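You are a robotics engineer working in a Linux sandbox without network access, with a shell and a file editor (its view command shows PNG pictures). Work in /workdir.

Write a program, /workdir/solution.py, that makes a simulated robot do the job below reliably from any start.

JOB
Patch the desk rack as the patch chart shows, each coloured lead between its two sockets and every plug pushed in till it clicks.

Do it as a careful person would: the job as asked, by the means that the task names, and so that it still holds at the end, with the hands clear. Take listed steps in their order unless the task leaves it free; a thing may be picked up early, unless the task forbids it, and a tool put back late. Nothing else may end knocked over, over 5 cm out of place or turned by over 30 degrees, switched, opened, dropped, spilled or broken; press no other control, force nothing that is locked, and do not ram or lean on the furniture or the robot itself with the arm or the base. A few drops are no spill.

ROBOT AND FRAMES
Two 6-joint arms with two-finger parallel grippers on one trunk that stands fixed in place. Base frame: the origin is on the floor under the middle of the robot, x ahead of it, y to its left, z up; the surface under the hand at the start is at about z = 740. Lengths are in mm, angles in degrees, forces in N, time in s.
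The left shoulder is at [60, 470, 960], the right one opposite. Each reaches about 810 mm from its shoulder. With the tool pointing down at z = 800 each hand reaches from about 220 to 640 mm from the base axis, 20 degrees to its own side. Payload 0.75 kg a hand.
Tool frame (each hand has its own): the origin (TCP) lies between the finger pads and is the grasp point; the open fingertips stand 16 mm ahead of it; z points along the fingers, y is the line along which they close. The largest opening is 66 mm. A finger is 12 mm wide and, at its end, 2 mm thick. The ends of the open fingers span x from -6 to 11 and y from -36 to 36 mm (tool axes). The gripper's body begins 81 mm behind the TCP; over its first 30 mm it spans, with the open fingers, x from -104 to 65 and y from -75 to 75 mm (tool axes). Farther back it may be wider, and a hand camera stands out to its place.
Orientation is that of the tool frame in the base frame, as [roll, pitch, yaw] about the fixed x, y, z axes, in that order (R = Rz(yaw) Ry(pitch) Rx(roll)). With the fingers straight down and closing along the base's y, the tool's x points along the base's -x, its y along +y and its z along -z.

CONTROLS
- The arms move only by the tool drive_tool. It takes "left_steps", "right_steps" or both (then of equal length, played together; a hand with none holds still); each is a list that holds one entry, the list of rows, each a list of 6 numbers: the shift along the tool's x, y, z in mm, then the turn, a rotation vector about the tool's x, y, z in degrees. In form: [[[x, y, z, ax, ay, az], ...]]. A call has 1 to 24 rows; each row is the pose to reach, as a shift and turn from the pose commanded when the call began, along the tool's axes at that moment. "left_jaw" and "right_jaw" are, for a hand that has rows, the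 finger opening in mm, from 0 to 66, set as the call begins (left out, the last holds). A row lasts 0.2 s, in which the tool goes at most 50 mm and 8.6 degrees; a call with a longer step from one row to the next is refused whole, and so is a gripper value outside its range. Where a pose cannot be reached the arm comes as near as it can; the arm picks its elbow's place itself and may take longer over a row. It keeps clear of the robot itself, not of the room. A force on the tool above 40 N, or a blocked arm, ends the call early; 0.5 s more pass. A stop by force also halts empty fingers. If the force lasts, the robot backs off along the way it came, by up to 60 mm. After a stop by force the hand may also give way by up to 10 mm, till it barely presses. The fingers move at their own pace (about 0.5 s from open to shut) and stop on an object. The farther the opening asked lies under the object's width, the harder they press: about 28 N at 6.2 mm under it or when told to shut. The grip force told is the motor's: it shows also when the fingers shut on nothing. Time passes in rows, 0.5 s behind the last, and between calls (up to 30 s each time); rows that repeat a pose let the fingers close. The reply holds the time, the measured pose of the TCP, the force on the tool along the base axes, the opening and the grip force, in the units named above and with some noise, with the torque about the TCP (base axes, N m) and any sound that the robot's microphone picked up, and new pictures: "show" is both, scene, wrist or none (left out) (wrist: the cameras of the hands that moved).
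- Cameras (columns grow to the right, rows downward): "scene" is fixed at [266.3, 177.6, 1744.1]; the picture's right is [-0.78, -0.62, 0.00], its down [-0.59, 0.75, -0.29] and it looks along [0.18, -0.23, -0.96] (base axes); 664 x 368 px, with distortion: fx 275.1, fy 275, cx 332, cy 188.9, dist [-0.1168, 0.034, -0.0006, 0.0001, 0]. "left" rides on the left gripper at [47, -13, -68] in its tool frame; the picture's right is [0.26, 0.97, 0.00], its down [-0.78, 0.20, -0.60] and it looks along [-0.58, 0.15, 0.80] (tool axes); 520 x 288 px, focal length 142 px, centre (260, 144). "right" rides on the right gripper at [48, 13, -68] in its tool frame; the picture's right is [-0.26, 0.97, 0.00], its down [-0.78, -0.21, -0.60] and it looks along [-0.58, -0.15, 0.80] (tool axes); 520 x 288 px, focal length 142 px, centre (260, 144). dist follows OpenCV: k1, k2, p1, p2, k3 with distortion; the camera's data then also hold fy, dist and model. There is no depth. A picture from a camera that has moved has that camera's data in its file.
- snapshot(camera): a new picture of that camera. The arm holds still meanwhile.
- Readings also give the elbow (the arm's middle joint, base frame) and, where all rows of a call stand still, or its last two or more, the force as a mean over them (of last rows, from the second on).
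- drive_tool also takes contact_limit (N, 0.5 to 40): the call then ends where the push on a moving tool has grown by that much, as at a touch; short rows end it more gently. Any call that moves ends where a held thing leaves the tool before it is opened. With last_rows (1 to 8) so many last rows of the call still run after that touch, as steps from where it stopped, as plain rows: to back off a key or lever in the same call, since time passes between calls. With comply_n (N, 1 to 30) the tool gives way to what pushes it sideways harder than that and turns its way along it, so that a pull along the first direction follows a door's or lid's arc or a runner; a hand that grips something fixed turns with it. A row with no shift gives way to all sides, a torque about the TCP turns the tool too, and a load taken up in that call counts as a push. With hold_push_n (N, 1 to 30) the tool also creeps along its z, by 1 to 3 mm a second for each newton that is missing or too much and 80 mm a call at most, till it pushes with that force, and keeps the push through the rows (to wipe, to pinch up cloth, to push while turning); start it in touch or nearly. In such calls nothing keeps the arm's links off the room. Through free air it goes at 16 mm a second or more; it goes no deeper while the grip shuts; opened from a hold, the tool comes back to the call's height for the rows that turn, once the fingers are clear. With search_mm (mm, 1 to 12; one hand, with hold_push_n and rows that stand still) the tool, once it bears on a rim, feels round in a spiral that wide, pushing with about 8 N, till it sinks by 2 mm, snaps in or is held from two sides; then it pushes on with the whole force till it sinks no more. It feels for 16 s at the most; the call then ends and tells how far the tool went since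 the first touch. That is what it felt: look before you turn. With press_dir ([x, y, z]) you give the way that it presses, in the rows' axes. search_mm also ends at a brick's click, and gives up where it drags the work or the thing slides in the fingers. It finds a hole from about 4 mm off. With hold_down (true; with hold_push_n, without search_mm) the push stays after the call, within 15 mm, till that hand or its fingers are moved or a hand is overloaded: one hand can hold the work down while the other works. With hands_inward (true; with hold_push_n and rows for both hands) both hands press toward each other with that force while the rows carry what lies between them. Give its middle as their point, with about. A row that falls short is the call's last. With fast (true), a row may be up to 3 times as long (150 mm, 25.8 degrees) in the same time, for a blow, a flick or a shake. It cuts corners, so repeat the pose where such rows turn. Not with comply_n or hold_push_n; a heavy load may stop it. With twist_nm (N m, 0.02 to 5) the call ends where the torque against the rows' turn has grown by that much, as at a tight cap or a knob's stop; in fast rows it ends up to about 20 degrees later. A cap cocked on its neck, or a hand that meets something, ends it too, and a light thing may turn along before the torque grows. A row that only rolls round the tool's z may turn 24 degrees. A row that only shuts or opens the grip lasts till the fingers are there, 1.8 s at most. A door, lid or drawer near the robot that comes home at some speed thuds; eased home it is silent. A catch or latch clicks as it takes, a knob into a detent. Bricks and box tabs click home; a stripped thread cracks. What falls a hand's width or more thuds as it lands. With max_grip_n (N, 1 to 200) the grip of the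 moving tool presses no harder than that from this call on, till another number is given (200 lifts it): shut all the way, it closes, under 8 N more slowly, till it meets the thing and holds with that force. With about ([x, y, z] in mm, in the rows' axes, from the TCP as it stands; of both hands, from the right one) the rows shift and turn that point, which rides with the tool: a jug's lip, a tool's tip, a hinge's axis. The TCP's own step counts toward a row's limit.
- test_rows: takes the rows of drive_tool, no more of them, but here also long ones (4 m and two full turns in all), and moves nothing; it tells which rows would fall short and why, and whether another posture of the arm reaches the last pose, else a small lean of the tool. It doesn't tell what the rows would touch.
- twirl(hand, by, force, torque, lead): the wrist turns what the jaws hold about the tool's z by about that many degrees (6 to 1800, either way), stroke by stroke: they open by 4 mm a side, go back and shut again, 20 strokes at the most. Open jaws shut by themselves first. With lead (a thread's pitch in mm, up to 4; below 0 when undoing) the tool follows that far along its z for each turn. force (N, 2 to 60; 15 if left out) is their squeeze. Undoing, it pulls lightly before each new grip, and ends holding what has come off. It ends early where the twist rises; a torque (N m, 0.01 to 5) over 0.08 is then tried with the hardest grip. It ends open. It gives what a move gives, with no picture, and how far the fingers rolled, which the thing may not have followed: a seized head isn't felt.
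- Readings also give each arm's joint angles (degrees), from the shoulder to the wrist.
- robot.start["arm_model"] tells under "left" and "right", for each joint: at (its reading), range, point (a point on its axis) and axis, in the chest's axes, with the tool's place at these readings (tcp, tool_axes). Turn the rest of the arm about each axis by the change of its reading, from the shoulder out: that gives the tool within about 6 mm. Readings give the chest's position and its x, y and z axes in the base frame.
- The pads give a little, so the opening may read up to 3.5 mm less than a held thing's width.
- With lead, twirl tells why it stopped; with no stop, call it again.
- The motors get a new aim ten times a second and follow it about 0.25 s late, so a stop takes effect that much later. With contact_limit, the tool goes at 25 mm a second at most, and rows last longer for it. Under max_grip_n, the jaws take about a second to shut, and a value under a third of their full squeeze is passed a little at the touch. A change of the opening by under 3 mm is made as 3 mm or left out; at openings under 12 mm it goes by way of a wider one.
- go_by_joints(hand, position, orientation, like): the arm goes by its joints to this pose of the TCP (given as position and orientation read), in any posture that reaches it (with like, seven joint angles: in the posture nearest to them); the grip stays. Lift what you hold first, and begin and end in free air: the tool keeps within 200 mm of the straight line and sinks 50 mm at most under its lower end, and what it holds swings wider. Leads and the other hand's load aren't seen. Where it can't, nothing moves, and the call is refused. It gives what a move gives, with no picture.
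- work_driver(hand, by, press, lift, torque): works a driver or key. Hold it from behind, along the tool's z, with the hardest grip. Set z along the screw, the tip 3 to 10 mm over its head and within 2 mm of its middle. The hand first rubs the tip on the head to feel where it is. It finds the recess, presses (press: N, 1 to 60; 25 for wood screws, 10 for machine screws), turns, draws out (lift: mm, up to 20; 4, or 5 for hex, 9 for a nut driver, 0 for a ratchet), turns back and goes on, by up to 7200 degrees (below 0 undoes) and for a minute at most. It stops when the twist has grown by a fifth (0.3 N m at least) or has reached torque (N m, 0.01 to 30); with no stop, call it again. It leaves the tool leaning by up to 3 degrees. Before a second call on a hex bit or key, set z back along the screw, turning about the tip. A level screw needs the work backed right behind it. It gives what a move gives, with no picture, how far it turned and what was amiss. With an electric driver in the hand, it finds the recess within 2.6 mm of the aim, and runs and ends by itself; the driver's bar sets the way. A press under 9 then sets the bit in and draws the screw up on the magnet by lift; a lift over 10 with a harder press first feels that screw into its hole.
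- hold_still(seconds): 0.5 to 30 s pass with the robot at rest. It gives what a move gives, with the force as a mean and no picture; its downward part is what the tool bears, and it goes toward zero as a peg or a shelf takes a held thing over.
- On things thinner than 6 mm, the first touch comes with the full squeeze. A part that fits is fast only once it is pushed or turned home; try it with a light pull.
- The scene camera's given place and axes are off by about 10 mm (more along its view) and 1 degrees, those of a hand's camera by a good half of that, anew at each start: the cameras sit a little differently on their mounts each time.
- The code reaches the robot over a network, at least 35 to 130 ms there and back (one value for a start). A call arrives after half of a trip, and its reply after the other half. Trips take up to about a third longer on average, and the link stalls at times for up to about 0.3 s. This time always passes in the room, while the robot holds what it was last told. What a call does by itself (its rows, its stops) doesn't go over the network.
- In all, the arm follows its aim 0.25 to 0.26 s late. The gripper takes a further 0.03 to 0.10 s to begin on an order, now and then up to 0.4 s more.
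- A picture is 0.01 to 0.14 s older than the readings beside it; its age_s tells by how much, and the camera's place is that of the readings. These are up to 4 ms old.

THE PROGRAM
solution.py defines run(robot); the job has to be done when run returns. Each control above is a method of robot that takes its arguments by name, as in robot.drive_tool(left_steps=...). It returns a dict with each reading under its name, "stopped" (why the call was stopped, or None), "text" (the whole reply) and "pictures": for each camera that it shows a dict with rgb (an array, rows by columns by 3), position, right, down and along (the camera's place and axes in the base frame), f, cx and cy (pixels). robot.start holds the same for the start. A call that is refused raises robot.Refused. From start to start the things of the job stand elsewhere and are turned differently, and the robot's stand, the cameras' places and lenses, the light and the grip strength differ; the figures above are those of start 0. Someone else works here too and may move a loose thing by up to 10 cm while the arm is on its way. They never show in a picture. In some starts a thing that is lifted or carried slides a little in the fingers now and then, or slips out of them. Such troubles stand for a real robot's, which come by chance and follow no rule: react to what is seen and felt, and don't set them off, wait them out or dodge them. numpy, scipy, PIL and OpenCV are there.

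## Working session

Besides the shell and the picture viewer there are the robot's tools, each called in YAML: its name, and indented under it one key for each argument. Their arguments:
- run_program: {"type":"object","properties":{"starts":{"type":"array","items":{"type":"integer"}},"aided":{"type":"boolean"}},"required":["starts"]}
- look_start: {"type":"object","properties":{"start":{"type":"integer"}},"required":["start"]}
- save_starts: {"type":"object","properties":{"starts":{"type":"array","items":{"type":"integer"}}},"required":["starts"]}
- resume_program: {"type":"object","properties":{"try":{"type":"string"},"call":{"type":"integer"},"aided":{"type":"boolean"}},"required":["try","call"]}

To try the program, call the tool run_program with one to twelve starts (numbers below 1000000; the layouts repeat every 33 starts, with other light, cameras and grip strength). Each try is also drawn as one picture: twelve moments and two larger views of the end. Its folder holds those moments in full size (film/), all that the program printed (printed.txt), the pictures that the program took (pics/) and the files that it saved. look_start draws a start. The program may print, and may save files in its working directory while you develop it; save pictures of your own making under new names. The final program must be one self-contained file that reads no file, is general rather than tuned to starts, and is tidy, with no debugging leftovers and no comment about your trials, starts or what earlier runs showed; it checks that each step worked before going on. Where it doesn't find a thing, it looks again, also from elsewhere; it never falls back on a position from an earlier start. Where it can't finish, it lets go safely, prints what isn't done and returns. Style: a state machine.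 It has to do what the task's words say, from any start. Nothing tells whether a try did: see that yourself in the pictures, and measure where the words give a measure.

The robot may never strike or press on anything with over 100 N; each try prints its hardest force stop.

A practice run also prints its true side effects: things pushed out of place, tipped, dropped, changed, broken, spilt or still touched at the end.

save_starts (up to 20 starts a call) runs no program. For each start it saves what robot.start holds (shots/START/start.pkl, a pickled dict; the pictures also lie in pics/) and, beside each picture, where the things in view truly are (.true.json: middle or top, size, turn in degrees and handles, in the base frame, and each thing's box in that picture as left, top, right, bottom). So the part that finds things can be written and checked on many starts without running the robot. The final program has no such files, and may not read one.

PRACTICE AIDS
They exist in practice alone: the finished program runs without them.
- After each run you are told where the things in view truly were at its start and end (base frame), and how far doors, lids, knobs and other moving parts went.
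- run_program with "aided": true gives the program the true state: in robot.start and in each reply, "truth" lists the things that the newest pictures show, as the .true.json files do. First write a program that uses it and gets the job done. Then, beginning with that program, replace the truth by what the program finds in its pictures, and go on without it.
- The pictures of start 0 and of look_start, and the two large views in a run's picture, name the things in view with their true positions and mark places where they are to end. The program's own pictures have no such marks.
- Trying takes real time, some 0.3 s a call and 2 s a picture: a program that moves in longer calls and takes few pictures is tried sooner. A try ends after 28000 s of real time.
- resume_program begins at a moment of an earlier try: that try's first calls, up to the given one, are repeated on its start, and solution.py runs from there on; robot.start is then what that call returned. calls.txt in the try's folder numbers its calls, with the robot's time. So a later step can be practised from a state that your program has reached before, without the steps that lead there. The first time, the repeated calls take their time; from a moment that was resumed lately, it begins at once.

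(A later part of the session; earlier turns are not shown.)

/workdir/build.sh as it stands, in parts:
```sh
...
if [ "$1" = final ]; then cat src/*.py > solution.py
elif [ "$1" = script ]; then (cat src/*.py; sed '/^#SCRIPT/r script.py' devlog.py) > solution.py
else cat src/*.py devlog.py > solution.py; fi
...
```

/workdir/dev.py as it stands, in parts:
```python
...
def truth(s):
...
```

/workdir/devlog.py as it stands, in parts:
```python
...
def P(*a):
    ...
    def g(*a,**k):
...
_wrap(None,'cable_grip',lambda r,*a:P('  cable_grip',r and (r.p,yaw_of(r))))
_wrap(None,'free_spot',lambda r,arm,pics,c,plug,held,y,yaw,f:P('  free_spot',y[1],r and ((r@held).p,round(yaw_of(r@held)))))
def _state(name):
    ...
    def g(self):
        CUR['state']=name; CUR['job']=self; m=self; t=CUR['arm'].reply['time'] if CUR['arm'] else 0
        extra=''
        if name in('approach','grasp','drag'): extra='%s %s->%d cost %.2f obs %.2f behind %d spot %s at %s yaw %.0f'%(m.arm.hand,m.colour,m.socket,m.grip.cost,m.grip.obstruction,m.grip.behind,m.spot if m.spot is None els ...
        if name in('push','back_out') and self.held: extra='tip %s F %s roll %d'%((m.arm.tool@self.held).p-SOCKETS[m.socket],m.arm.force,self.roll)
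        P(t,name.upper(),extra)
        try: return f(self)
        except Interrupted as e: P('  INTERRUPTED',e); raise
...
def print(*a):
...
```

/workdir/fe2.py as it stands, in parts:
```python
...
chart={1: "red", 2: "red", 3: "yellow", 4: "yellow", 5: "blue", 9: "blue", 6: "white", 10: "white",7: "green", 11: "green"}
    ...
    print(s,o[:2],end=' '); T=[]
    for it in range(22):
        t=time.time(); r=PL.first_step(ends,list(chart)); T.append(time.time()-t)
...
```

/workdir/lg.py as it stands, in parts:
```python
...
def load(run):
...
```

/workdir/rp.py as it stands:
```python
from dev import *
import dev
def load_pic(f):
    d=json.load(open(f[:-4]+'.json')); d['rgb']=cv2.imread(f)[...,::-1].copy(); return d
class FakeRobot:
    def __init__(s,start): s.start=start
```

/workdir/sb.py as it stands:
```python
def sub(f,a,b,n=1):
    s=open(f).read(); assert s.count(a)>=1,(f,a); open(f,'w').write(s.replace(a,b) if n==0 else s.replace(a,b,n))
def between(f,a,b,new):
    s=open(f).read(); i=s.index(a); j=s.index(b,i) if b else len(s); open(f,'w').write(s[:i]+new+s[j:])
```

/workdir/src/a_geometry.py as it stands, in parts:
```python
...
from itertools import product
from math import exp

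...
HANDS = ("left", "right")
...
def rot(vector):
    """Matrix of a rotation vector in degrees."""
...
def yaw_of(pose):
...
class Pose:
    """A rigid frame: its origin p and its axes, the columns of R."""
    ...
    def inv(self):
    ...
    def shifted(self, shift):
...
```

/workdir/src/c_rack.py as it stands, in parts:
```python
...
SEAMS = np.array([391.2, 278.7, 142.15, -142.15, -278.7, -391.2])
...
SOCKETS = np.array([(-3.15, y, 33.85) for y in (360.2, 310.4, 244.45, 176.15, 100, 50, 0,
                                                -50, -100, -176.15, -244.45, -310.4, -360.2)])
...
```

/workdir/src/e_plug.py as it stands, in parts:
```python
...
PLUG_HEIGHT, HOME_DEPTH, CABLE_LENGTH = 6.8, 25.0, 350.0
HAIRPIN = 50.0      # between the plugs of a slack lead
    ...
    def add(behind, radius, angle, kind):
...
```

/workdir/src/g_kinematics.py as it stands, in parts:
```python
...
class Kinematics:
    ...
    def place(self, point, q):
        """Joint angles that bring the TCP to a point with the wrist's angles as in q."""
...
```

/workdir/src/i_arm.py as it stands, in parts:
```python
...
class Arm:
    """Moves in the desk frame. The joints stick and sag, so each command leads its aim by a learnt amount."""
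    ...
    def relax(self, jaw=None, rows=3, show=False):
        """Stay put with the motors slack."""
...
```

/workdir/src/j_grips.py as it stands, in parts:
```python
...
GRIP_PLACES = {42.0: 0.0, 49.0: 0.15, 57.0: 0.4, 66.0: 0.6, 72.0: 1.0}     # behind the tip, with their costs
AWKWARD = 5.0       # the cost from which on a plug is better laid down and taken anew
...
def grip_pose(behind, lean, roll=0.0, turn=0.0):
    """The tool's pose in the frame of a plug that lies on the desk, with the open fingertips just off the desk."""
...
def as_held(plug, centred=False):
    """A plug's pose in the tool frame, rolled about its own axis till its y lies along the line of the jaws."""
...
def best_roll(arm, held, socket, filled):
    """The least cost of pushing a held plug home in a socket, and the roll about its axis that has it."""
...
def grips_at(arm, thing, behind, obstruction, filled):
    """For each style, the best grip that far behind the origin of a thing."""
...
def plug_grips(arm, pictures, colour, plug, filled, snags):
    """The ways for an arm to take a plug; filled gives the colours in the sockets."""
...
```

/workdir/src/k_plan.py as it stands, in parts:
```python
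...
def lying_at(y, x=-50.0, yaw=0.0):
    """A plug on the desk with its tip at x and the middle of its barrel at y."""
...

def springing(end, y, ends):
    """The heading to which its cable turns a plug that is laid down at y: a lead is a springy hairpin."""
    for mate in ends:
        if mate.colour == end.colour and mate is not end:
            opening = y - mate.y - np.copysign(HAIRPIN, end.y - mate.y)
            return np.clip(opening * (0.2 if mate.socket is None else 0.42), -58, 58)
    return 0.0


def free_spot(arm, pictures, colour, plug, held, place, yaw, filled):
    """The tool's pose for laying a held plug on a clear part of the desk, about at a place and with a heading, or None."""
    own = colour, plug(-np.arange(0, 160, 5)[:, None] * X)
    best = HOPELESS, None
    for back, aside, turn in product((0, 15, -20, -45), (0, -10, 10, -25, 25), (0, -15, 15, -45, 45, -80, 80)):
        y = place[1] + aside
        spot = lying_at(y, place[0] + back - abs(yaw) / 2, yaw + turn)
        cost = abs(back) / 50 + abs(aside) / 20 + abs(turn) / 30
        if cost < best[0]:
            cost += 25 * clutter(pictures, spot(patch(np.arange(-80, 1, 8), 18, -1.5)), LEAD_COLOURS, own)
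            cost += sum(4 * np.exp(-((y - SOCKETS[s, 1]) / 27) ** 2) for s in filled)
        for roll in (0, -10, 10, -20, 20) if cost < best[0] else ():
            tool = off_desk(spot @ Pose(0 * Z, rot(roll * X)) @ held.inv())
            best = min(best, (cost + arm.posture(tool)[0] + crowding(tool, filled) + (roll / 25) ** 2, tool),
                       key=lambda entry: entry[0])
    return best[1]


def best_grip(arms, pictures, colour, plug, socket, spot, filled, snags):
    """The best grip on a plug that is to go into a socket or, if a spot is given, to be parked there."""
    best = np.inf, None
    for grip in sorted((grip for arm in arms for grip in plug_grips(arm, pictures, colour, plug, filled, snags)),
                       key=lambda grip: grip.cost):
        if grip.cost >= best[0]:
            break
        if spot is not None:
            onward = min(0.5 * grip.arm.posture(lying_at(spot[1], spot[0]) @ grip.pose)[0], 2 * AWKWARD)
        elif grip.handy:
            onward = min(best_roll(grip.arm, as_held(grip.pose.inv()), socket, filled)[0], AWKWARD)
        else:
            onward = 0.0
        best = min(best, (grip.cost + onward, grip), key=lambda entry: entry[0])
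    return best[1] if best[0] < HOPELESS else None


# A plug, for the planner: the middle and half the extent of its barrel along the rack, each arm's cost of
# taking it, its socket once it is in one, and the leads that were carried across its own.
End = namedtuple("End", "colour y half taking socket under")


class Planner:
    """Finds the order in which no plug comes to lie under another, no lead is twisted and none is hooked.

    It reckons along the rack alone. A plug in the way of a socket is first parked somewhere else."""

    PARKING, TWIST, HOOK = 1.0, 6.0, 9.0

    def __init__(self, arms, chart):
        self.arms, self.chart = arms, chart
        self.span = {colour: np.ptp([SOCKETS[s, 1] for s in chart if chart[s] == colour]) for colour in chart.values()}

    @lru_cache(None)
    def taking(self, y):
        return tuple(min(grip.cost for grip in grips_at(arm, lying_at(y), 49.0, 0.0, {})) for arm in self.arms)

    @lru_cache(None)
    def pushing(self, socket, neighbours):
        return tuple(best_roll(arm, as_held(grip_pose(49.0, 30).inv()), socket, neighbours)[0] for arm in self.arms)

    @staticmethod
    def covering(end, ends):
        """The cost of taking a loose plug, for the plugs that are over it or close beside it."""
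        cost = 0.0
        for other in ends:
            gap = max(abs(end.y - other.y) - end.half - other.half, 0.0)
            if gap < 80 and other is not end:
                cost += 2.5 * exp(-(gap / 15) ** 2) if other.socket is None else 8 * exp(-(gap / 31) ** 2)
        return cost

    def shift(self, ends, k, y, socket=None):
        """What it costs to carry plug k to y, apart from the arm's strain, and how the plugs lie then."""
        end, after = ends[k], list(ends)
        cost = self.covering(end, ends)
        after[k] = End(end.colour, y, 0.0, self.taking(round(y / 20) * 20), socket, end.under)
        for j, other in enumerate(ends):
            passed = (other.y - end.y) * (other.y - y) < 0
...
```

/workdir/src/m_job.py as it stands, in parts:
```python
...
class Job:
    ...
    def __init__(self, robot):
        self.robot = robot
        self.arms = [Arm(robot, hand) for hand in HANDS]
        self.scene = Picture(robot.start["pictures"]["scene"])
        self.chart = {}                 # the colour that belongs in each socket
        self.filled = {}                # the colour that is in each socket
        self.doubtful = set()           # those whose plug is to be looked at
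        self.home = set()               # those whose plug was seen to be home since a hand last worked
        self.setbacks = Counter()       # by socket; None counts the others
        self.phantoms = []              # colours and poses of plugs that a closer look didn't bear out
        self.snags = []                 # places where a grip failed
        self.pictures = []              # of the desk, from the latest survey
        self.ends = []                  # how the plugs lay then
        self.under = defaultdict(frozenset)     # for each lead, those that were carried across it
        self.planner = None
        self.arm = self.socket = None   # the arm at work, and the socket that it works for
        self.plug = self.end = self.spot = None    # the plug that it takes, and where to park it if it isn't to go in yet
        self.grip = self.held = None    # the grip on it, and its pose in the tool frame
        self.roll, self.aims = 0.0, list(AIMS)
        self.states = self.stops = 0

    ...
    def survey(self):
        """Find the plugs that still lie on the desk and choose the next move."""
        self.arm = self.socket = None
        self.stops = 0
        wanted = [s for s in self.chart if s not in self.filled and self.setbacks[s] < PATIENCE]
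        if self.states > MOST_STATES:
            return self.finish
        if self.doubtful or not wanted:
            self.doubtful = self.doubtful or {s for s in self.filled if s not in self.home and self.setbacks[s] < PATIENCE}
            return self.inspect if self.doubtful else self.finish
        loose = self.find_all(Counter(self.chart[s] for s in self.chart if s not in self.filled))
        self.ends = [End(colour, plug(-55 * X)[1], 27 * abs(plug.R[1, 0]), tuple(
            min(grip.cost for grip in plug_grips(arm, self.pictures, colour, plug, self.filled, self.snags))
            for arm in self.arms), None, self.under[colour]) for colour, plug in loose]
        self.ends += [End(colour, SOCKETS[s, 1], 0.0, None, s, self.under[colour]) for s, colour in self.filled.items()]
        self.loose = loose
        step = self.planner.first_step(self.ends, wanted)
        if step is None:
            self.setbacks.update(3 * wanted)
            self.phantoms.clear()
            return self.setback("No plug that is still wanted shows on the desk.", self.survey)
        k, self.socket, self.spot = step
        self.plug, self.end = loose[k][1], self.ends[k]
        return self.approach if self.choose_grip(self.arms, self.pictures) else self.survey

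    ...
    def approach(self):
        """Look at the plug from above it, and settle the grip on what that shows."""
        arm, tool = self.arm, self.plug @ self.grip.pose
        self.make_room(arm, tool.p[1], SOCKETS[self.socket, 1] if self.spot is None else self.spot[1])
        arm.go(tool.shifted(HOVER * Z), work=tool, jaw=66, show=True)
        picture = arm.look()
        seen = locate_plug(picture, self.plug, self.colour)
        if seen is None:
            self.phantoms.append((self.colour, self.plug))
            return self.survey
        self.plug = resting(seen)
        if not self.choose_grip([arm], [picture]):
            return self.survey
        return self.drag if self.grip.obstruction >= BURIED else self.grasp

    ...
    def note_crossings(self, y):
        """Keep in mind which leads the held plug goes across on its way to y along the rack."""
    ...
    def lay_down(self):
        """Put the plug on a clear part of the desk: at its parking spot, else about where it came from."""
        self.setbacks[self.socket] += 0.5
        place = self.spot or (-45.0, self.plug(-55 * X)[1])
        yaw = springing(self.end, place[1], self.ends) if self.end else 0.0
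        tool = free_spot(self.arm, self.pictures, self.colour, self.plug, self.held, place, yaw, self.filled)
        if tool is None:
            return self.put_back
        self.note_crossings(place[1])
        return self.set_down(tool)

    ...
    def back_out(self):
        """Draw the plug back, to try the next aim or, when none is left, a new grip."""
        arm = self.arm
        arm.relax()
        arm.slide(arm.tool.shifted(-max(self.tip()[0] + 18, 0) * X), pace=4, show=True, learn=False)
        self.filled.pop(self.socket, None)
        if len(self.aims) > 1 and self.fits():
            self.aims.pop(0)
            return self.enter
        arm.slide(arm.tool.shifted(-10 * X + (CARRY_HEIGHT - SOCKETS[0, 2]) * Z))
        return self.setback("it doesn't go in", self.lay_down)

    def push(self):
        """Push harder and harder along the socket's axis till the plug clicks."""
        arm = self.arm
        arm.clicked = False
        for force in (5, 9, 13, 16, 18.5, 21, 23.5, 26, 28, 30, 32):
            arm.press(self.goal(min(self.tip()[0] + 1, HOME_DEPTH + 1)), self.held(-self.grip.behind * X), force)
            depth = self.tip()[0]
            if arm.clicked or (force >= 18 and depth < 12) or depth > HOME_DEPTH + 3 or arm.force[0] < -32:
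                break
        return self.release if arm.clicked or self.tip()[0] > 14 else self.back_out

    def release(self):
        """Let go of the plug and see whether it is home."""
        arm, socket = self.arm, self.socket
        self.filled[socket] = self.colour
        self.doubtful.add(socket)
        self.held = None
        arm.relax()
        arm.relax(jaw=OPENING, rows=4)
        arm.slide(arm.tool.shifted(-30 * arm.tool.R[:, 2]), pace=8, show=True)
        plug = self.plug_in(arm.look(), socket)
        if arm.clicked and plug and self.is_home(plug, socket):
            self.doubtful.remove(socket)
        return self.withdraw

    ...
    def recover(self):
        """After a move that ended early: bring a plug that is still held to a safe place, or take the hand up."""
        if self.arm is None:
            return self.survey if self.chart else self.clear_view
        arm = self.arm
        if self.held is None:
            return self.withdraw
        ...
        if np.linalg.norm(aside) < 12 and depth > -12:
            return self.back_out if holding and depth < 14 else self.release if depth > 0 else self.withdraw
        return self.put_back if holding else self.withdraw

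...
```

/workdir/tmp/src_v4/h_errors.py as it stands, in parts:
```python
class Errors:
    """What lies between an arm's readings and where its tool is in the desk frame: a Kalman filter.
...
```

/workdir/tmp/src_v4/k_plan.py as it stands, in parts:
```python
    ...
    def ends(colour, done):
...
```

```bash
cd /workdir && python - <<'E'
from sb import *
between('src/k_plan.py','def springing','def free_spot','''def springing(end, y, ends):
    """The heading to which its cable turns a plug that lies at y: a lead is a springy hairpin."""
    for mate in ends:
        if mate.colour == end.colour and mate is not end:
            opening = y - mate.y - np.copysign(HAIRPIN, end.y - mate.y)
            return np.clip(opening * (0.2 if mate.socket is None else 0.42), -58, 58)
    return 0.0


''')
between('src/k_plan.py','# A plug, for the planner',None,'''# A plug, for the planner: the middle and half the extent of its barrel along the rack, each arm's cost of
# taking it, its socket once it is in one, and the leads that were carried across its own.
End = namedtuple("End", "colour y half taking socket under")


class Planner:
    """Finds the order in which no plug comes to lie under another and no lead is hooked round another.

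    It reckons along the rack alone. A plug in the way of a socket is first parked somewhere else."""

    TWIST, CROSSING, SLIPPING, HOOK = 0.3, 2.0, 1.0, 9.0

    def __init__(self, arms, chart):
        self.arms, self.chart = arms, chart
        self.span = {colour: np.ptp([SOCKETS[s, 1] for s in chart if chart[s] == colour]) for colour in chart.values()}
        self.parked = Counter()     # how often each lead's plugs were laid down

    @lru_cache(None)
    def taking(self, y):
        return tuple(min(grip.cost for grip in grips_at(arm, lying_at(y), 49.0, 0.0, {})) for arm in self.arms)

    @lru_cache(None)
    def pushing(self, socket, neighbours):
        return tuple(min(best_roll(arm, as_held(grip_pose(behind, 30).inv()), socket, neighbours)[0] + GRIP_PLACES[behind]
                         for behind in (49.0, 66.0)) for arm in self.arms)

    @staticmethod
    def covering(end, ends):
        """The cost of taking a loose plug, for the plugs that are over it or close beside it."""
        cost = 0.0
        for other in ends:
            gap = max(abs(end.y - other.y) - end.half - other.half, 0.0)
            if gap < 80 and other is not end:
                cost += 2.5 * exp(-(gap / 15) ** 2) if other.socket is None else 8 * exp(-(gap / 31) ** 2)
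        return cost

    def lying(self, end, y, far):
        """A loose plug as it lies at y, that far from its partner."""
        return end._replace(y=y, half=min(max(far - 70, 0) / 5, 22), taking=self.taking(round(y / 20) * 20))

    def crossing(self, ends, k, y):
        """The cost of carrying plug k across other leads on its way to y."""
        end, cost, slips = ends[k], 0.0, 0
        above = frozenset().union(*(mate.under for mate in ends if mate.colour == end.colour))
        for colour in {other.colour for other in ends if (other.y - end.y) * (other.y - y) < 0} - {end.colour}:
            loose = any(other.socket is None for other in ends if other.colour == colour)
            cost += self.CROSSING * loose
            if colour in above:
                # Only a lead that ends up tighter than the one above it draws itself out from under that.
                slips += 1
                tighter = self.span[end.colour] > max(self.span[colour], CABLE_LENGTH / 2)
                cost += self.SLIPPING if tighter and slips == 1 and not loose else self.HOOK
        return cost

    def shift(self, ends, k, y, socket=None):
        """What it costs to carry plug k to y, apart from the arm's strain, and how the plugs lie then."""
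        end, after = ends[k], list(ends)
        cost = self.covering(end, ends) + self.crossing(ends, k, y)
        after[k] = self.lying(end, y, 0)._replace(socket=socket)
        for j, other in enumerate(ends):
            passed = (other.y - end.y) * (other.y - y) < 0
            if j != k and other.colour == end.colour:
                cost += self.TWIST * passed
                far = abs(y - other.y)
                if other.socket is None:
                    kept = min(max(far, 70), 178) if socket is not None else min(far, 270)
                    cost += (max(far - kept, 0) / 70) ** 2
                    if abs(kept - far) > 5 or kept > 100:
                        after[j] = self.lying(other, y + copysign(kept, other.y - y), kept)
                elif socket is None:
                    cost += (max(far - 125, 0) / 12) ** 2 + (max(55 - far, 0) / 10) ** 2
                    after[k] = self.lying(end, y, far + 2 * HAIRPIN * passed)
            elif passed:
                after[j] = other._replace(under=other.under | {end.colour})
        return cost, tuple(after)

    def parkings(self, ends, k, spots):
        """Ways to park plug k, its partner going ahead where that is in the way: cost, outcome and first step."""
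        for y in spots:
            cost, after, steps = 0.0, ends, [(k, y)]
            side = 1 if y > ends[k].y else -1
            for j, other in enumerate(ends):
                if j != k and other.colour == ends[k].colour and other.socket is None:
                    if 0 < side * (other.y - ends[k].y) < side * (y - ends[k].y) + 36:
                        steps.insert(0, (j, y + HAIRPIN * side))
            if abs(steps[0][1]) < SEAMS[0] + 70:
                for j, spot in steps:
                    extra, outcome = self.shift(after, j, spot)
                    cost += 1 + max(self.parked[ends[k].colour] - 1, 0) ** 2 / 3 + extra
                    cost += min(a + 0.5 * b for a, b in zip(after[j].taking, outcome[j].taking))
                    after = outcome
                yield cost, after, steps[0]

    def seatings(self, ends, k, socket):
        """Ways to get plug k into a socket: cost, outcome and first step (a plug, and its spot if it is to be parked)."""
        lane = SOCKETS[socket, 1]
        pushing = self.pushing(socket, tuple(sorted(
            end.socket for end in ends if end.socket is not None and abs(end.socket - socket) == 1)))

        def strain(end):
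            return min(a + b for a, b in zip(end.taking, pushing))

        ways = [(0.0, ends, None)]
        for j, other in enumerate(ends):
            if j != k and other.socket is None and abs(other.y - lane) - other.half < 44:
                spots = [y for y in lane + np.array([-125, -55, 55, 120]) if abs(y - other.y) > 14]
            elif j == k and strain(other) > min(pushing) + AWKWARD:
                spots = other.y + np.array([-90, -45, 0, 45, 90])
            else:
                continue
            ways += [(cost + extra, after, first or step) for cost, before, first in ways
                     for extra, after, step in self.parkings(before, j, map(float, spots))]
            ways = sorted(ways, key=lambda way: way[0])[:8]
        for cost, before, first in ways:
            extra, after = self.shift(before, k, lane, socket)
            yield cost + extra + min(strain(before[k]), 20.0), after, first or (k, None)

    def first_step(self, ends, wanted):
        """The plug to be moved first, its socket and, if it is only to be parked, its spot; None if nothing can be done."""
        plans = [(0.0, tuple(ends), None)]
        for level in range(len(ends)):
            outcomes = defaultdict(list)
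            for cost, before, first in plans:
                filled = {end.socket for end in before}
                for (k, end), socket in product(enumerate(before), wanted):
                    if end.socket is None and socket not in filled and self.chart[socket] == end.colour:
                        for extra, after, step in self.seatings(before, k, socket):
                            total = cost + extra * 0.99 ** level
                            ahead = sum(self.covering(end, after) for end in after if end.socket is None)
                            outcomes[frozenset(filled | {socket})].append((total + ahead, total, after, first or step))
            if not outcomes:
                break
            ranked = sorted((plan for group in outcomes.values() for plan in sorted(group, key=lambda plan: plan[0])[:3]),
                            key=lambda plan: plan[0])
            plans = [plan[1:] for plan in ranked[:150]]
        _, after, first = plans[0]
        if first is None:
            return None
        k, spot = first
        sockets = [after[k].socket] + [s for s in self.chart if self.chart[s] == after[k].colour]
        return k, next(s for s in sockets if s is not None), spot
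''')
sub('src/a_geometry.py','from math import exp','from math import copysign, exp')
sub('src/k_plan.py','np.copysign','copysign')
# spots are places along the rack again
sub('src/k_plan.py','held, place, yaw, filled):','held, y, yaw, filled):')
sub('src/k_plan.py','about at a place and with a heading, or None','about at y and with that heading, or None')
sub('src/k_plan.py','''    for back, aside, turn in product((0, 15, -20, -45), (0, -10, 10, -25, 25), (0, -15, 15, -45, 45, -80, 80)):
        y = place[1] + aside
        spot = lying_at(y, place[0] + back - abs(yaw) / 2, yaw + turn)
        cost = abs(back) / 50 + abs(aside) / 20 + abs(turn) / 30
''','''    for x, aside, turn in product((-50, -35, -70, -95), (0, -10, 10, -25, 25), (0, -15, 15, -45, 45, -80, 80)):
        spot = lying_at(y + aside, x - abs(yaw) / 2, yaw + turn)
        cost = abs(x + 50) / 50 + abs(aside) / 20 + abs(turn) / 30
''')
sub('src/k_plan.py','np.exp(-((y - SOCKETS','np.exp(-((y + aside - SOCKETS')
sub('src/k_plan.py','lying_at(spot[1], spot[0]) @ grip.pose','lying_at(spot) @ grip.pose')
sub('src/m_job.py','else self.spot[1])','else self.spot)')
sub('src/m_job.py','''        place = self.spot or (-45.0, self.plug(-55 * X)[1])
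        yaw = springing(self.end, place[1], self.ends) if self.end else 0.0
        tool = free_spot(self.arm, self.pictures, self.colour, self.plug, self.held, place, yaw, self.filled)
''','''        self.planner.parked[self.colour] += 1
        y = self.plug(-55 * X)[1] if self.spot is None else self.spot
        yaw = springing(self.end, y, self.ends) if self.end else 0.0
        tool = free_spot(self.arm, self.pictures, self.colour, self.plug, self.held, y, yaw, self.filled)
''')
sub('src/m_job.py','self.note_crossings(place[1])','self.note_crossings(y)')
sub('src/m_job.py','        self.loose = loose\n','')
sub('devlog.py',"round(m.spot[1])","round(m.spot)")
sub('devlog.py',"P('  free_spot',y[1],","P('  free_spot',y,")
sub('src/m_job.py','''        arm.clicked = False
''','''        arm.clicked = False
        self.filled[self.socket] = self.colour
        self.doubtful.add(self.socket)
''')
sub('src/m_job.py','''        self.filled[socket] = self.colour
        self.doubtful.add(socket)
        self.held = None
        arm.relax()
''','''        self.held = None
        arm.relax()
''')
sub('src/m_job.py','''        self.filled.pop(self.socket, None)
''','''        self.filled.pop(self.socket, None)
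        self.doubtful.discard(self.socket)
''')
sub('src/m_job.py','''            return self.back_out if holding and depth < 14 else self.release if depth > 0 else self.withdraw
''','''            return self.back_out if holding and (depth < 14 or self.socket not in self.filled) else self.withdraw
''')
E
sed -i 's/range(22)/range(20)/' fe2.py; (python fe2.py "0,1,2,3,4,5,6,7,8" > tmp/p1.txt &  python fe2.py "9,10,12,15,19,21,24,25,32" > tmp/p2.txt; wait); cat tmp/p1.txt tmp/p2.txt
```

```text
0 [555. -60.] b-193>9 y273~349 y349~414 w10>6 g-271>11 y225~364 r163>1 r132>2 y414>3 b-106>5(2) w-70>10 g-380>7 y354>4(5) | 13s max 5
1 [555.  40.] b-84>9 w22~-55 r173~296(2) w74>6 r126~45 y228>4 g-273>11 y278>3(2) r45>1(2) r240>2 b-106>5(2) w-70>10 g-380>7 | 16s max 6
2 [555. -60.] w-96>6 b-203>9 g-265>11 y325~414 y271~365 r183>1 r134>2 y414>3 b-106>5(2) w-70>10 g-380>7 y354>4(5) | 9s max 4
3 [ 505. -110.] b-142>9 g-301>11 y295~415(2) y257~365 r200>1 r150>2 w82~155 w31~105 b-93>5 w105>6 g-240>7 w155>10 y415>3 y354>4(5) | 11s max 4
4 [555. -10.] w20~-55 b-95>9 w73>6 g-295>11 y302~415 y262~365 r180>1 r132>2 y415>3 b-106>5(2) w-70~-105 g-244>7(2) w-105>10(2) y354>4(5) | 10s max 3
5 [505. -10.] w30~-55 g-234>11 w81>6 b-157>9 b-106>5(2) w-70~-105 g-240>7(2) w-105>10(2) y280~349 y228~119(3) r137>2(2) y349~365 r174>1 y365>3 y106>4 | 12s max 4
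6 [555. -10.] w27>6 b-169>9 g-285>11 y307~415 y263~365 r100>1(2) r137>2 y415>3 b-106>5(2) w-70~-105 g-233>7(2) w-105>10(2) y354>4(5) | 8s max 4
7 [555.  40.] w2>6 b-206>9 g-285>11 y305~414 y256~365 r92>1 r144>2 y414>3 b-106>5(2) w-70>10 g-380>7 y354>4(5) | 8s max 4
8 [555.  40.] g-258~-351 g-207>11 b-125>9 w11~-55 y293~414 y245~364 r174>1 r132>2 y414>3 w62~-5 b-77>5(3) w-5>6 w-70>10 g-380>7 y354>4(5) | 14s max 4
9 [505.  40.] b-135>9 g-282>11 y294~414 y249~365 r77>1 w38>6 r132>2 y414>3 b-81>5(4) w-70~-105 g-240>7(2) w-105>10(2) y354>4(5) | 13s max 5
10 [555. -10.] g-214>11 b-161>9 y308~414 y257~365 r66>1 r132>2 w2>6 y414>3 b-109>5(2) w-70~-105 g-240>7(2) w-105>10(2) y354>4(5) | 12s max 5
12 [505. -60.] g-203>11 g-151~-231 b-14>9 w64>6 r208>2 b-66>5(2) g-231>7 w116>10(2) y343~185(2) r314>1 y394>4 y185>3 | 10s max 4
15 [ 505. -110.] y314~414 y266~364 r119>2 r70>1 b-215>9 w-1>6 y414>3 g-287>11 b-106>5(2) w-70>10 g-380>7 y354>4(5) | 13s max 4
19 [555.  40.] r136~1 g-212>11 b-179>9 r180~51 y238~139 y284>3 r51>2(3) r66>1(3) w-10>6 y106>4 b-106>5(2) g-240~-369 w-70>10 g-369>7(2) | 14s max 4
21 [505.  90.] g-215>11 b-111>9(2) w4>6 y282~414 y231~364 r96>1 r144>2 y414>3 b-106>5(2) g-240~-369 w-70>10 g-369>7(2) y354>4(5) | 9s max 4
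24 [555. -10.] r209>2 g-228>11 b-89>9 b-36>5 g-240>7 w130>6 y298>3(4) w78>10(4) y349>4(3) r314>1 | 9s max 4
25 [555.  40.] y299~414 g-269>11(2) b-216>9 w2~-55 w54>6 y253~365 r176>1 r136>2 y414>3 b-106>5(2) w-70>10 g-380>7 y354>4(5) | 13s max 4
32 [555.  40.] b-197>9 w29>6 b-106>5(2) y264~349 y215~119(4) g-304~-365 g-252>11 w-70>10 g-380>7 r142>2(2) y349~365 r174>1 y365>3 y106>4 | 11s max 5
```

```bash
cd /workdir && python - <<'E'
from sb import *
between('src/k_plan.py','# A plug, for the planner',None,'''# A plug, for the planner: the middle and half the extent of its barrel along the rack, each arm's cost of
# taking it, its socket once it is in one, and the leads that were carried across it.
End = namedtuple("End", "colour y half taking socket under")

# Some moves: their cost, how the plugs lie after them, and the first of them (a plug, its socket, its parking spot).
Way = namedtuple("Way", "cost ends first")


class Planner:
    """Finds the order in which no plug comes to lie under another and no lead is hooked round another.

    It goes lead by lead and reckons along the rack alone. A plug that lies in front of a socket that is
    needed goes first, into a socket of its own or to a parking spot."""

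    TWIST, SLIPPING, CROSSING, HOOK = 0.3, 1.0, 3.0, 9.0

    def __init__(self, arms, chart):
        self.arms, self.chart = arms, chart
        self.span = {colour: np.ptp([SOCKETS[s, 1] for s in chart if chart[s] == colour]) for colour in chart.values()}
        self.parked = Counter()     # how often each lead's plugs were laid down
        self.wanted = []            # the sockets that are still to be filled

    @lru_cache(None)
    def taking(self, y):
        return tuple(min(grip.cost for grip in grips_at(arm, lying_at(y), 49.0, 0.0, {})) for arm in self.arms)

    @lru_cache(None)
    def pushing(self, socket, neighbours):
        return tuple(min(best_roll(arm, as_held(grip_pose(behind, 30).inv()), socket, neighbours)[0] + GRIP_PLACES[behind]
                         for behind in (49.0, 66.0)) for arm in self.arms)

    def open_sockets(self, ends, colour):
        return [s for s in self.wanted if self.chart[s] == colour and all(end.socket != s for end in ends)]

    @staticmethod
    def covering(end, ends, lanes=()):
        """The cost of taking a loose plug, for the plugs that are over it or close beside it, or will be in some lanes."""
        cost = 0.0
        for y in [other.y for other in ends if other.socket is not None] + list(lanes):
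            cost += 8 * exp(-(max(abs(end.y - y) - 0.3 * end.half, 0) / 31) ** 2)
        for other in ends:
            if other.socket is None and other is not end:
                cost += 2.5 * exp(-(max(abs(end.y - other.y) - 0.5 * (end.half + other.half), 0) / 18) ** 2)
        return cost

    def best(self, ways, count, lanes=(), colour=None):
        """The ways that promise most, if a lead of this colour is going to fill these lanes."""
        return sorted(ways, key=lambda way: way.cost + sum(self.covering(end, way.ends, () if end.colour == colour else lanes)
                                                           for end in way.ends if end.socket is None))[:count]

    def lying(self, end, y, far):
        """A loose plug as it lies at y, that far from its partner."""
        return end._replace(y=y, half=min(max(far - 70, 0) / 5, 22), taking=self.taking(round(y / 20) * 20))

    def crossing(self, ends, end, y):
        """The cost of carrying a plug across other leads on its way to y."""
        cost, slips = 0.0, 0
        above = frozenset().union(*(mate.under for mate in ends if mate.colour == end.colour))
        for colour in {other.colour for other in ends if (other.y - end.y) * (other.y - y) < 0} - {end.colour}:
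            loose = any(other.socket is None for other in ends if other.colour == colour)
            cost += self.CROSSING * loose
            if colour in above:
                # Only a lead that ends up tighter than the one above it draws itself out from under that.
                slips += 1
                tighter = self.span[end.colour] > max(self.span[colour], CABLE_LENGTH / 2)
                cost += self.SLIPPING if tighter and slips == 1 and not loose else self.HOOK
        return cost

    def shift(self, ends, k, y, socket=None):
        """What it costs to carry plug k to y, apart from the arm's strain, and how the plugs lie then."""
        end, after = ends[k], list(ends)
        cost = self.covering(end, ends) + self.crossing(ends, end, y)
        after[k] = self.lying(end, y, 0)._replace(socket=socket)
        for j, other in enumerate(ends):
            passed = j != k and (other.y - end.y) * (other.y - y) < 0
            if passed:
                after[j] = other._replace(under=other.under | {end.colour})
            if j != k and other.colour == end.colour:
                far = abs(y - other.y)
                cost += passed * (self.CROSSING if end.colour in end.under else self.TWIST)
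                if other.socket is None and far > 30:
                    kept = min(max(far, 70), 178) if socket is not None else min(far, 270)
                    trails = y + copysign(kept, other.y - y)
                    cost += (max(far - kept, 0) / 80) ** 2 + 2 * self.crossing(ends, other, trails)
                    cost += passed * (socket is not None) * far / 100
                    if abs(kept - far) > 5 or kept > 100:
                        after[j] = self.lying(after[j], trails, kept)
                elif other.socket is not None and socket is None:
                    cost += (max(far - 125, 0) / 12) ** 2 + (max(55 - far, 0) / 10) ** 2
                    after[k] = self.lying(end, y, far + 2 * HAIRPIN * passed)
        return cost, tuple(after)

    def parkings(self, way, k, spots):
        """A way goes on with plug k being parked at one of some spots; its partner goes ahead where that is in the way."""
        end = way.ends[k]
        socket = next(s for s in self.chart if self.chart[s] == end.colour and all(e.socket != s for e in way.ends))
        for y in spots:
            cost, ends, steps = way.cost, way.ends, [(k, y)]
            side = copysign(1, y - end.y)
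            for j, other in enumerate(ends):
                if j != k and other.colour == end.colour and other.socket is None:
                    if 0 < side * (other.y - end.y) < side * (y - end.y) + 36:
                        steps.insert(0, (j, y + HAIRPIN * side))
            if abs(steps[0][1]) < SEAMS[0] + 70:
                for j, spot in steps:
                    extra, after = self.shift(ends, j, spot)
                    cost += 1 + max(self.parked[end.colour] - 1, 0) ** 2 / 3 + extra
                    cost += min(a + 0.5 * b for a, b in zip(ends[j].taking, after[j].taking))
                    ends = after
                yield Way(cost, ends, way.first or (steps[0][0], socket, steps[0][1]))

    def clearings(self, way, lanes, plugs, colour, may_seat):
        """A way goes on with some of these plugs being taken out of the lanes that a lead needs."""
        ways = [way]
        for j in plugs:
            for way in list(ways):
                other = way.ends[j]
                if other.socket is None and min(abs(other.y - lane) for lane in lanes) - other.half < 44:
                    spots = [lane + step for lane in lanes for step in (-122, -55, 55, 122)]
                    ways += self.parkings(way, j, [y for y in spots if 14 < abs(y - other.y) < 270
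                                                   and min(abs(y - lane) for lane in lanes) > 50])
                    for socket in self.open_sockets(way.ends, other.colour) if may_seat else ():
                        ways += self.seatings(way, j, socket)
            ways = self.best(ways, 5, lanes, colour)
        return ways

    def seatings(self, way, k, socket):
        """A way goes on with plug k being put into a socket; if no arm can do that well, it is moved a little first."""
        lane, end = float(SOCKETS[socket, 1]), way.ends[k]
        pushing = self.pushing(socket, tuple(sorted(
            other.socket for other in way.ends if other.socket is not None and abs(other.socket - socket) == 1)))

        def strain(plug):
            return min(a + b for a, b in zip(plug.taking, pushing))

        ways = self.clearings(way, [lane], [j for j in range(len(way.ends)) if j != k], None, False)
        if strain(end) > min(pushing) + AWKWARD:
            ways += self.parkings(way, k, [end.y + step for step in (-90, -45, 0, 45, 90)])
        for cost, ends, first in ways:
            extra, after = self.shift(ends, k, lane, socket)
            yield Way(cost + extra + min(strain(ends[k]), 20.0), after, first or (k, socket, None))

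    def completions(self, way, colour):
        """A way goes on with the plugs of one lead being put into their sockets."""
        lanes = [float(SOCKETS[s, 1]) for s in self.open_sockets(way.ends, colour)]
        own = [k for k, end in enumerate(way.ends) if end.colour == colour and end.socket is None]
        if not lanes or not own:
            return [way]
        ways = self.clearings(way, lanes, [j for j in range(len(way.ends)) if j not in own], colour, True)
        for _ in range(min(len(own), len(lanes))):
            ways = self.best([longer for way in ways for k in own if way.ends[k].socket is None
                              for socket in self.open_sockets(way.ends, colour) for longer in self.seatings(way, k, socket)], 8)
        return ways

    def first_step(self, ends, wanted):
        """The plug to be moved first, its socket and, if it is only to be parked, its spot; None if nothing can be done."""
        self.wanted = wanted
        colours = sorted({self.chart[s] for s in wanted})
        plans = {frozenset(): [Way(0.0, tuple(ends), None)]}
        for _ in colours:
            longer = defaultdict(list)
            for (done, ways), colour in product(plans.items(), colours):
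                for way in ways if colour not in done else ():
                    longer[done | {colour}] += self.completions(way._replace(cost=1.01 * way.cost), colour)
            plans = {done: self.best(ways, 3) for done, ways in longer.items()}
        return plans[frozenset(colours)][0].first
''')
E
cat > fe2.py <<'E'
from rp import *
st=pickle.load(open('shots/0/start.pkl','rb')); ORG=pickle.load(open('tmp/ORG.pkl','rb'))
A=[Arm(FakeRobot(st),h) for h in HANDS]
chart={1: "red", 2: "red", 3: "yellow", 4: "yellow", 5: "blue", 9: "blue", 6: "white", 10: "white",7: "green", 11: "green"}
for s in eval('['+sys.argv[1]+']'):
    o=ORG[s]
    for a in A: a.errors=Errors(a.kinematics,o,15)
    PL=Planner(A,chart); t=time.time()
    loose=[(c,level(p.shifted(-o))) for c,p in truth(s)]
    loose=[(c,p if abs(yaw_of(p))<100 else p@Pose([-82,0,0],rot(180*Z))) for c,p in loose]
    ends=[End(c,float(p(-55*X)[1]),float(27*abs(p.R[1,0])),tuple(min(g.cost for g in plug_grips(a,[],c,p,{},[])) for a in A),None,frozenset()) for c,p in loose]
    print(s,end=' '); T=[]
    for it in range(20):
        W=[s for s in chart if all(e.socket!=s for e in ends)]
        if not W: break
        t=time.time(); r=PL.first_step(ends,W); T.append(time.time()-t)
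        if r is None: break
        k,so,spot=r; e=ends[k]
        c,ends=PL.shift(ends,k,float(SOCKETS[so,1]) if spot is None else spot,so if spot is None else None)
        if spot is not None: PL.parked[e.colour]+=1
        print('%s%.0f%s%s'%(e.colour[0],e.y,'>%d'%so if spot is None else '~%.0f'%spot,'(%.0f)'%c if c>1.5 else ''),end=' ',flush=True)
    print('| %.0fs max %.0f'%(sum(T),max(T)))
E
cat > pa.sh <<'E'
(python fe2.py "*range(0,33,2)" > tmp/p1.txt &  python fe2.py "*range(1,33,2)" > tmp/p2.txt; wait); cat tmp/p1.txt tmp/p2.txt | sort -n
E
timeout 550 sh pa.sh
```

```text
0 y273~416 w10>6 b-193>9 b-106>5(3) g-323~-432 g-271>11 w-70>10 g-432>7 y225~366 r163>1 r132>2 y366>3 y354>4(2) | 8s max 3
1 y278~416 y228~366 r173>1 r132>2 w74~172 b-135>9 w22~105 b-84>5 w105~-72 g-320~-432 g-273>11 w172>6 w-72>10 g-432>7 y366>3 y354>4(2) | 13s max 4
2 b-159>5(4) b-128>9 g-316~-432 g-265>11 w-51>6 w-96>10 g-432>7 y325~416 y271~366 r183>1 r134>2 y366>3 y354>4(2) | 8s max 4
3 w82~105 y295~432 y257~366 r200>1 r150>2 w105~155 w31~105 b-142>9 b-93>5 g-301>11 g-240>7 w105>6 w155>10 y366>3 y354>4(2) | 13s max 3
4 w20~-55 w73>6 b-143>9 b-95>5(4) g-295~-365 g-244>11 w-70>10 g-380>7 y302~415 y262~366 r180>1 r132>2 y366>3 y354>4(2) | 9s max 3
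5 w30~-55 w81>6 b-113>5(3) b-128>9 g-286~-432 g-234>11 w-70>10 g-432>7 y280~416 y228~366 r193>1 r137>2 y366>3 y354>4(2) | 11s max 3
6 y307~416 w-24~-55 y263~366 r137>1 r132>2 w27>6 b-169>9 b-106>5(3) g-285~-365 g-233>11 w-70>10 g-380>7 y366>3 y354>4(2) | 12s max 4
7 b-154~-121 b-206>9 b-106>5(3) w2>6 w-70>10 g-336~-365 g-285>11(2) g-380>7 y305~432 y256~366 r144>1 r132>2 y366>3 y354>4(2) | 12s max 4
8 y293~432 y245~366 r174>1 r132>2 w62~172 w11~105 g-258~-281 g-281~-365 g-207>11 b-125>9 b-77>5 w105~-72 w172>6 w-72>10 g-380>7 y366>3 y354>4(2) | 14s max 3
9 y294~416 y249~366 r122>2 r77>1 y366>3 y354>4(2) w-20~-55 b-135>9 w38>6 b-81>5(5) g-282~-432 g-249>11 w-70>10 g-432>7 | 11s max 4
10 r126~155 r66~105 w2>6 g-261~-365 y308~416 y257~366 r155>1 r132>2 g-214>11 b-161>9 b-109>5(3) w-70>10 g-380>7 y366>3 y354>4(2) | 15s max 3
11 r125~222 y352~416 y303~366 r222>2 r73>1 w7>6 b-135>5(6) g-271~-365 g-218>11 b-128>9 w-70>10 g-380>7 y366>3 y354>4(2) | 13s max 4
12 w116~155 r258>1 r208>2 w64~105 b-14~55 b-66~5 g-203>11 g-151>7 b5>9 b2>5 w105>6 w155~110 w110>10 y343>3(3) y354>4(2) | 14s max 4
13 w17~-55 w69>6 b-157>9 b-103>5(3) g-287~-365 g-239>11 w-70>10 g-380>7 y338~416 y287~366 r170>1 r132>2 y366>3 y354>4(2) | 10s max 3
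14 b-74>9 w-18~-55 w34>6 b-106>5(3) g-276~-365 g-225>11 w-70>10 g-380>7 y339~416 y290~366 r167>1 r132>2 y366>3 y354>4(2) | 9s max 3
15 y314~416 y266~366 r119>2 r70>1 b-163>9 b-246>5(3) g-339~-365 g-287>11 w-51>10(2) w-66>6 g-380>7 y366>3 y354>4(2) | 11s max 4
16 y306~415 y253~365 r189>1 r144>2 w-2~-55 w47>6 b-136>9 b-96>5(4) w-70>10 g-308>11 g-380>7 y365>3 y354>4(2) | 10s max 3
17 y290~416 y238~366 r128>2 r78>1 w-13>6 b-178>9 b-106>5(3) g-310~-432 g-259>11 w-70>10 g-432>7 y366>3 y354>4(2) | 11s max 3
18 w29~-5 b-131>9 w-5~-55 y282~432 y236~366 r157>1 w80>6 r132>2 b-79>5(5) g-323~-432 g-276>11 w-70>10 g-432>7 y366>3 y354>4(2) | 16s max 3
19 r136~-5 r180~45 y238>4 y278>3 r45>2 r66>1(4) b-147~-121 b-179>9 b-106>5(3) g-264>11 w-10>6 g-212~-366(2) w-70>10 g-366>7 | 15s max 4
20 y321~416 y274~366 r151>1 r132>2 w8>6 b-151>9 b-103>5(3) g-291~-365 g-241>11 w-70>10 g-380>7 y366>3 y354>4(2) | 11s max 3
21 w4>6 g-215~-231 b-142>9 b-111>5(3) y282~416 g-267~-365 g-231>11 w-70>10 g-380>7 y231~366 r144>1 r132>2 y366>3 y354>4(2) | 13s max 4
22 r110~-5 r161~45 y243>4 y278>3 r45>2 r66>1(4) b-173>9 b-106>5(3) g-309~-365 g-263>11 w-17>6 w-69>10 g-380>7 | 14s max 3
23 w-18~-55 w31>6 b-177>9 b-106>5(3) w-70>10 g-301>11 g-380>7 y338~416 y286~366 r193>1 r141>2 y366>3 y354>4(2) | 10s max 3
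24 w130~155 w78~105 b-36>5 g-228>11 b-89>9 g-240>7 y349~416 y298~366 r260>1 r209>2 w105>6 w155~65 w65>10(7) y366>3 y354>4(2) | 17s max 4
25 y299~432 y253~366 r176>1 r136>2 w54~172 w2~105 b-160~-54 b-216>9 b-54>5 w105~-72 g-311~-365 g-269>11 w172>6 w-72>10 g-380>7 y366>3 y354>4(2) | 14s max 3
26 y311~416 y260~366 r126>2 r82>1 y366>3 w-13~-55 w39>6 g-265~-365 g-220>11 b-156>9 b-106>5(3) w-70>10 g-380>7 y354>4(2) | 10s max 3
27 y328~416 y279~366 r130>2 r80>1 y366>3 y354>4(2) w-21~-55 w29>6 b-140>9 b-91>5(4) g-332~-365 g-282>11 w-70>10 g-380>7 | 12s max 4
28 w-7~-55 w44>6 b-182>9 b-106>5(3) g-299~-365 g-250>11 w-70>10 g-380>7 y280~432 y234~366 r166>1 r132>2 y366>3 y354>4(2) | 9s max 3
29 y313~416 y262~366 r121>2 r70>1 w-23~-55 w25>6 b-169>9 b-106>5(3) g-306~-365 g-258>11 w-70>10 g-380>7 y366>3 y354>4(2) | 11s max 3
30 y262~416 w-10~-55 y210~366 r133>1 r132>2 w41>6 b-143>9 b-91>5(4) g-310~-432 g-261>11 w-70>10 g-432>7 y366>3 y354>4(2) | 10s max 3
31 r113~-5 r164~45 y242>4 y278>3 r45>2 r66>1(4) b-150>9 b-107>5(3) g-292~-365 g-244>11 w-6>6 w-70>10 g-380>7 | 13s max 3
32 w-13~-55 w29>6 r182~298(4) r142~54 y215>3 y264>4 r54>2 r314>1 b-150~-121 b-197>9 b-106>5(3) g-304~-365 g-252>11 w-70>10 g-380>7 | 19s max 5
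```

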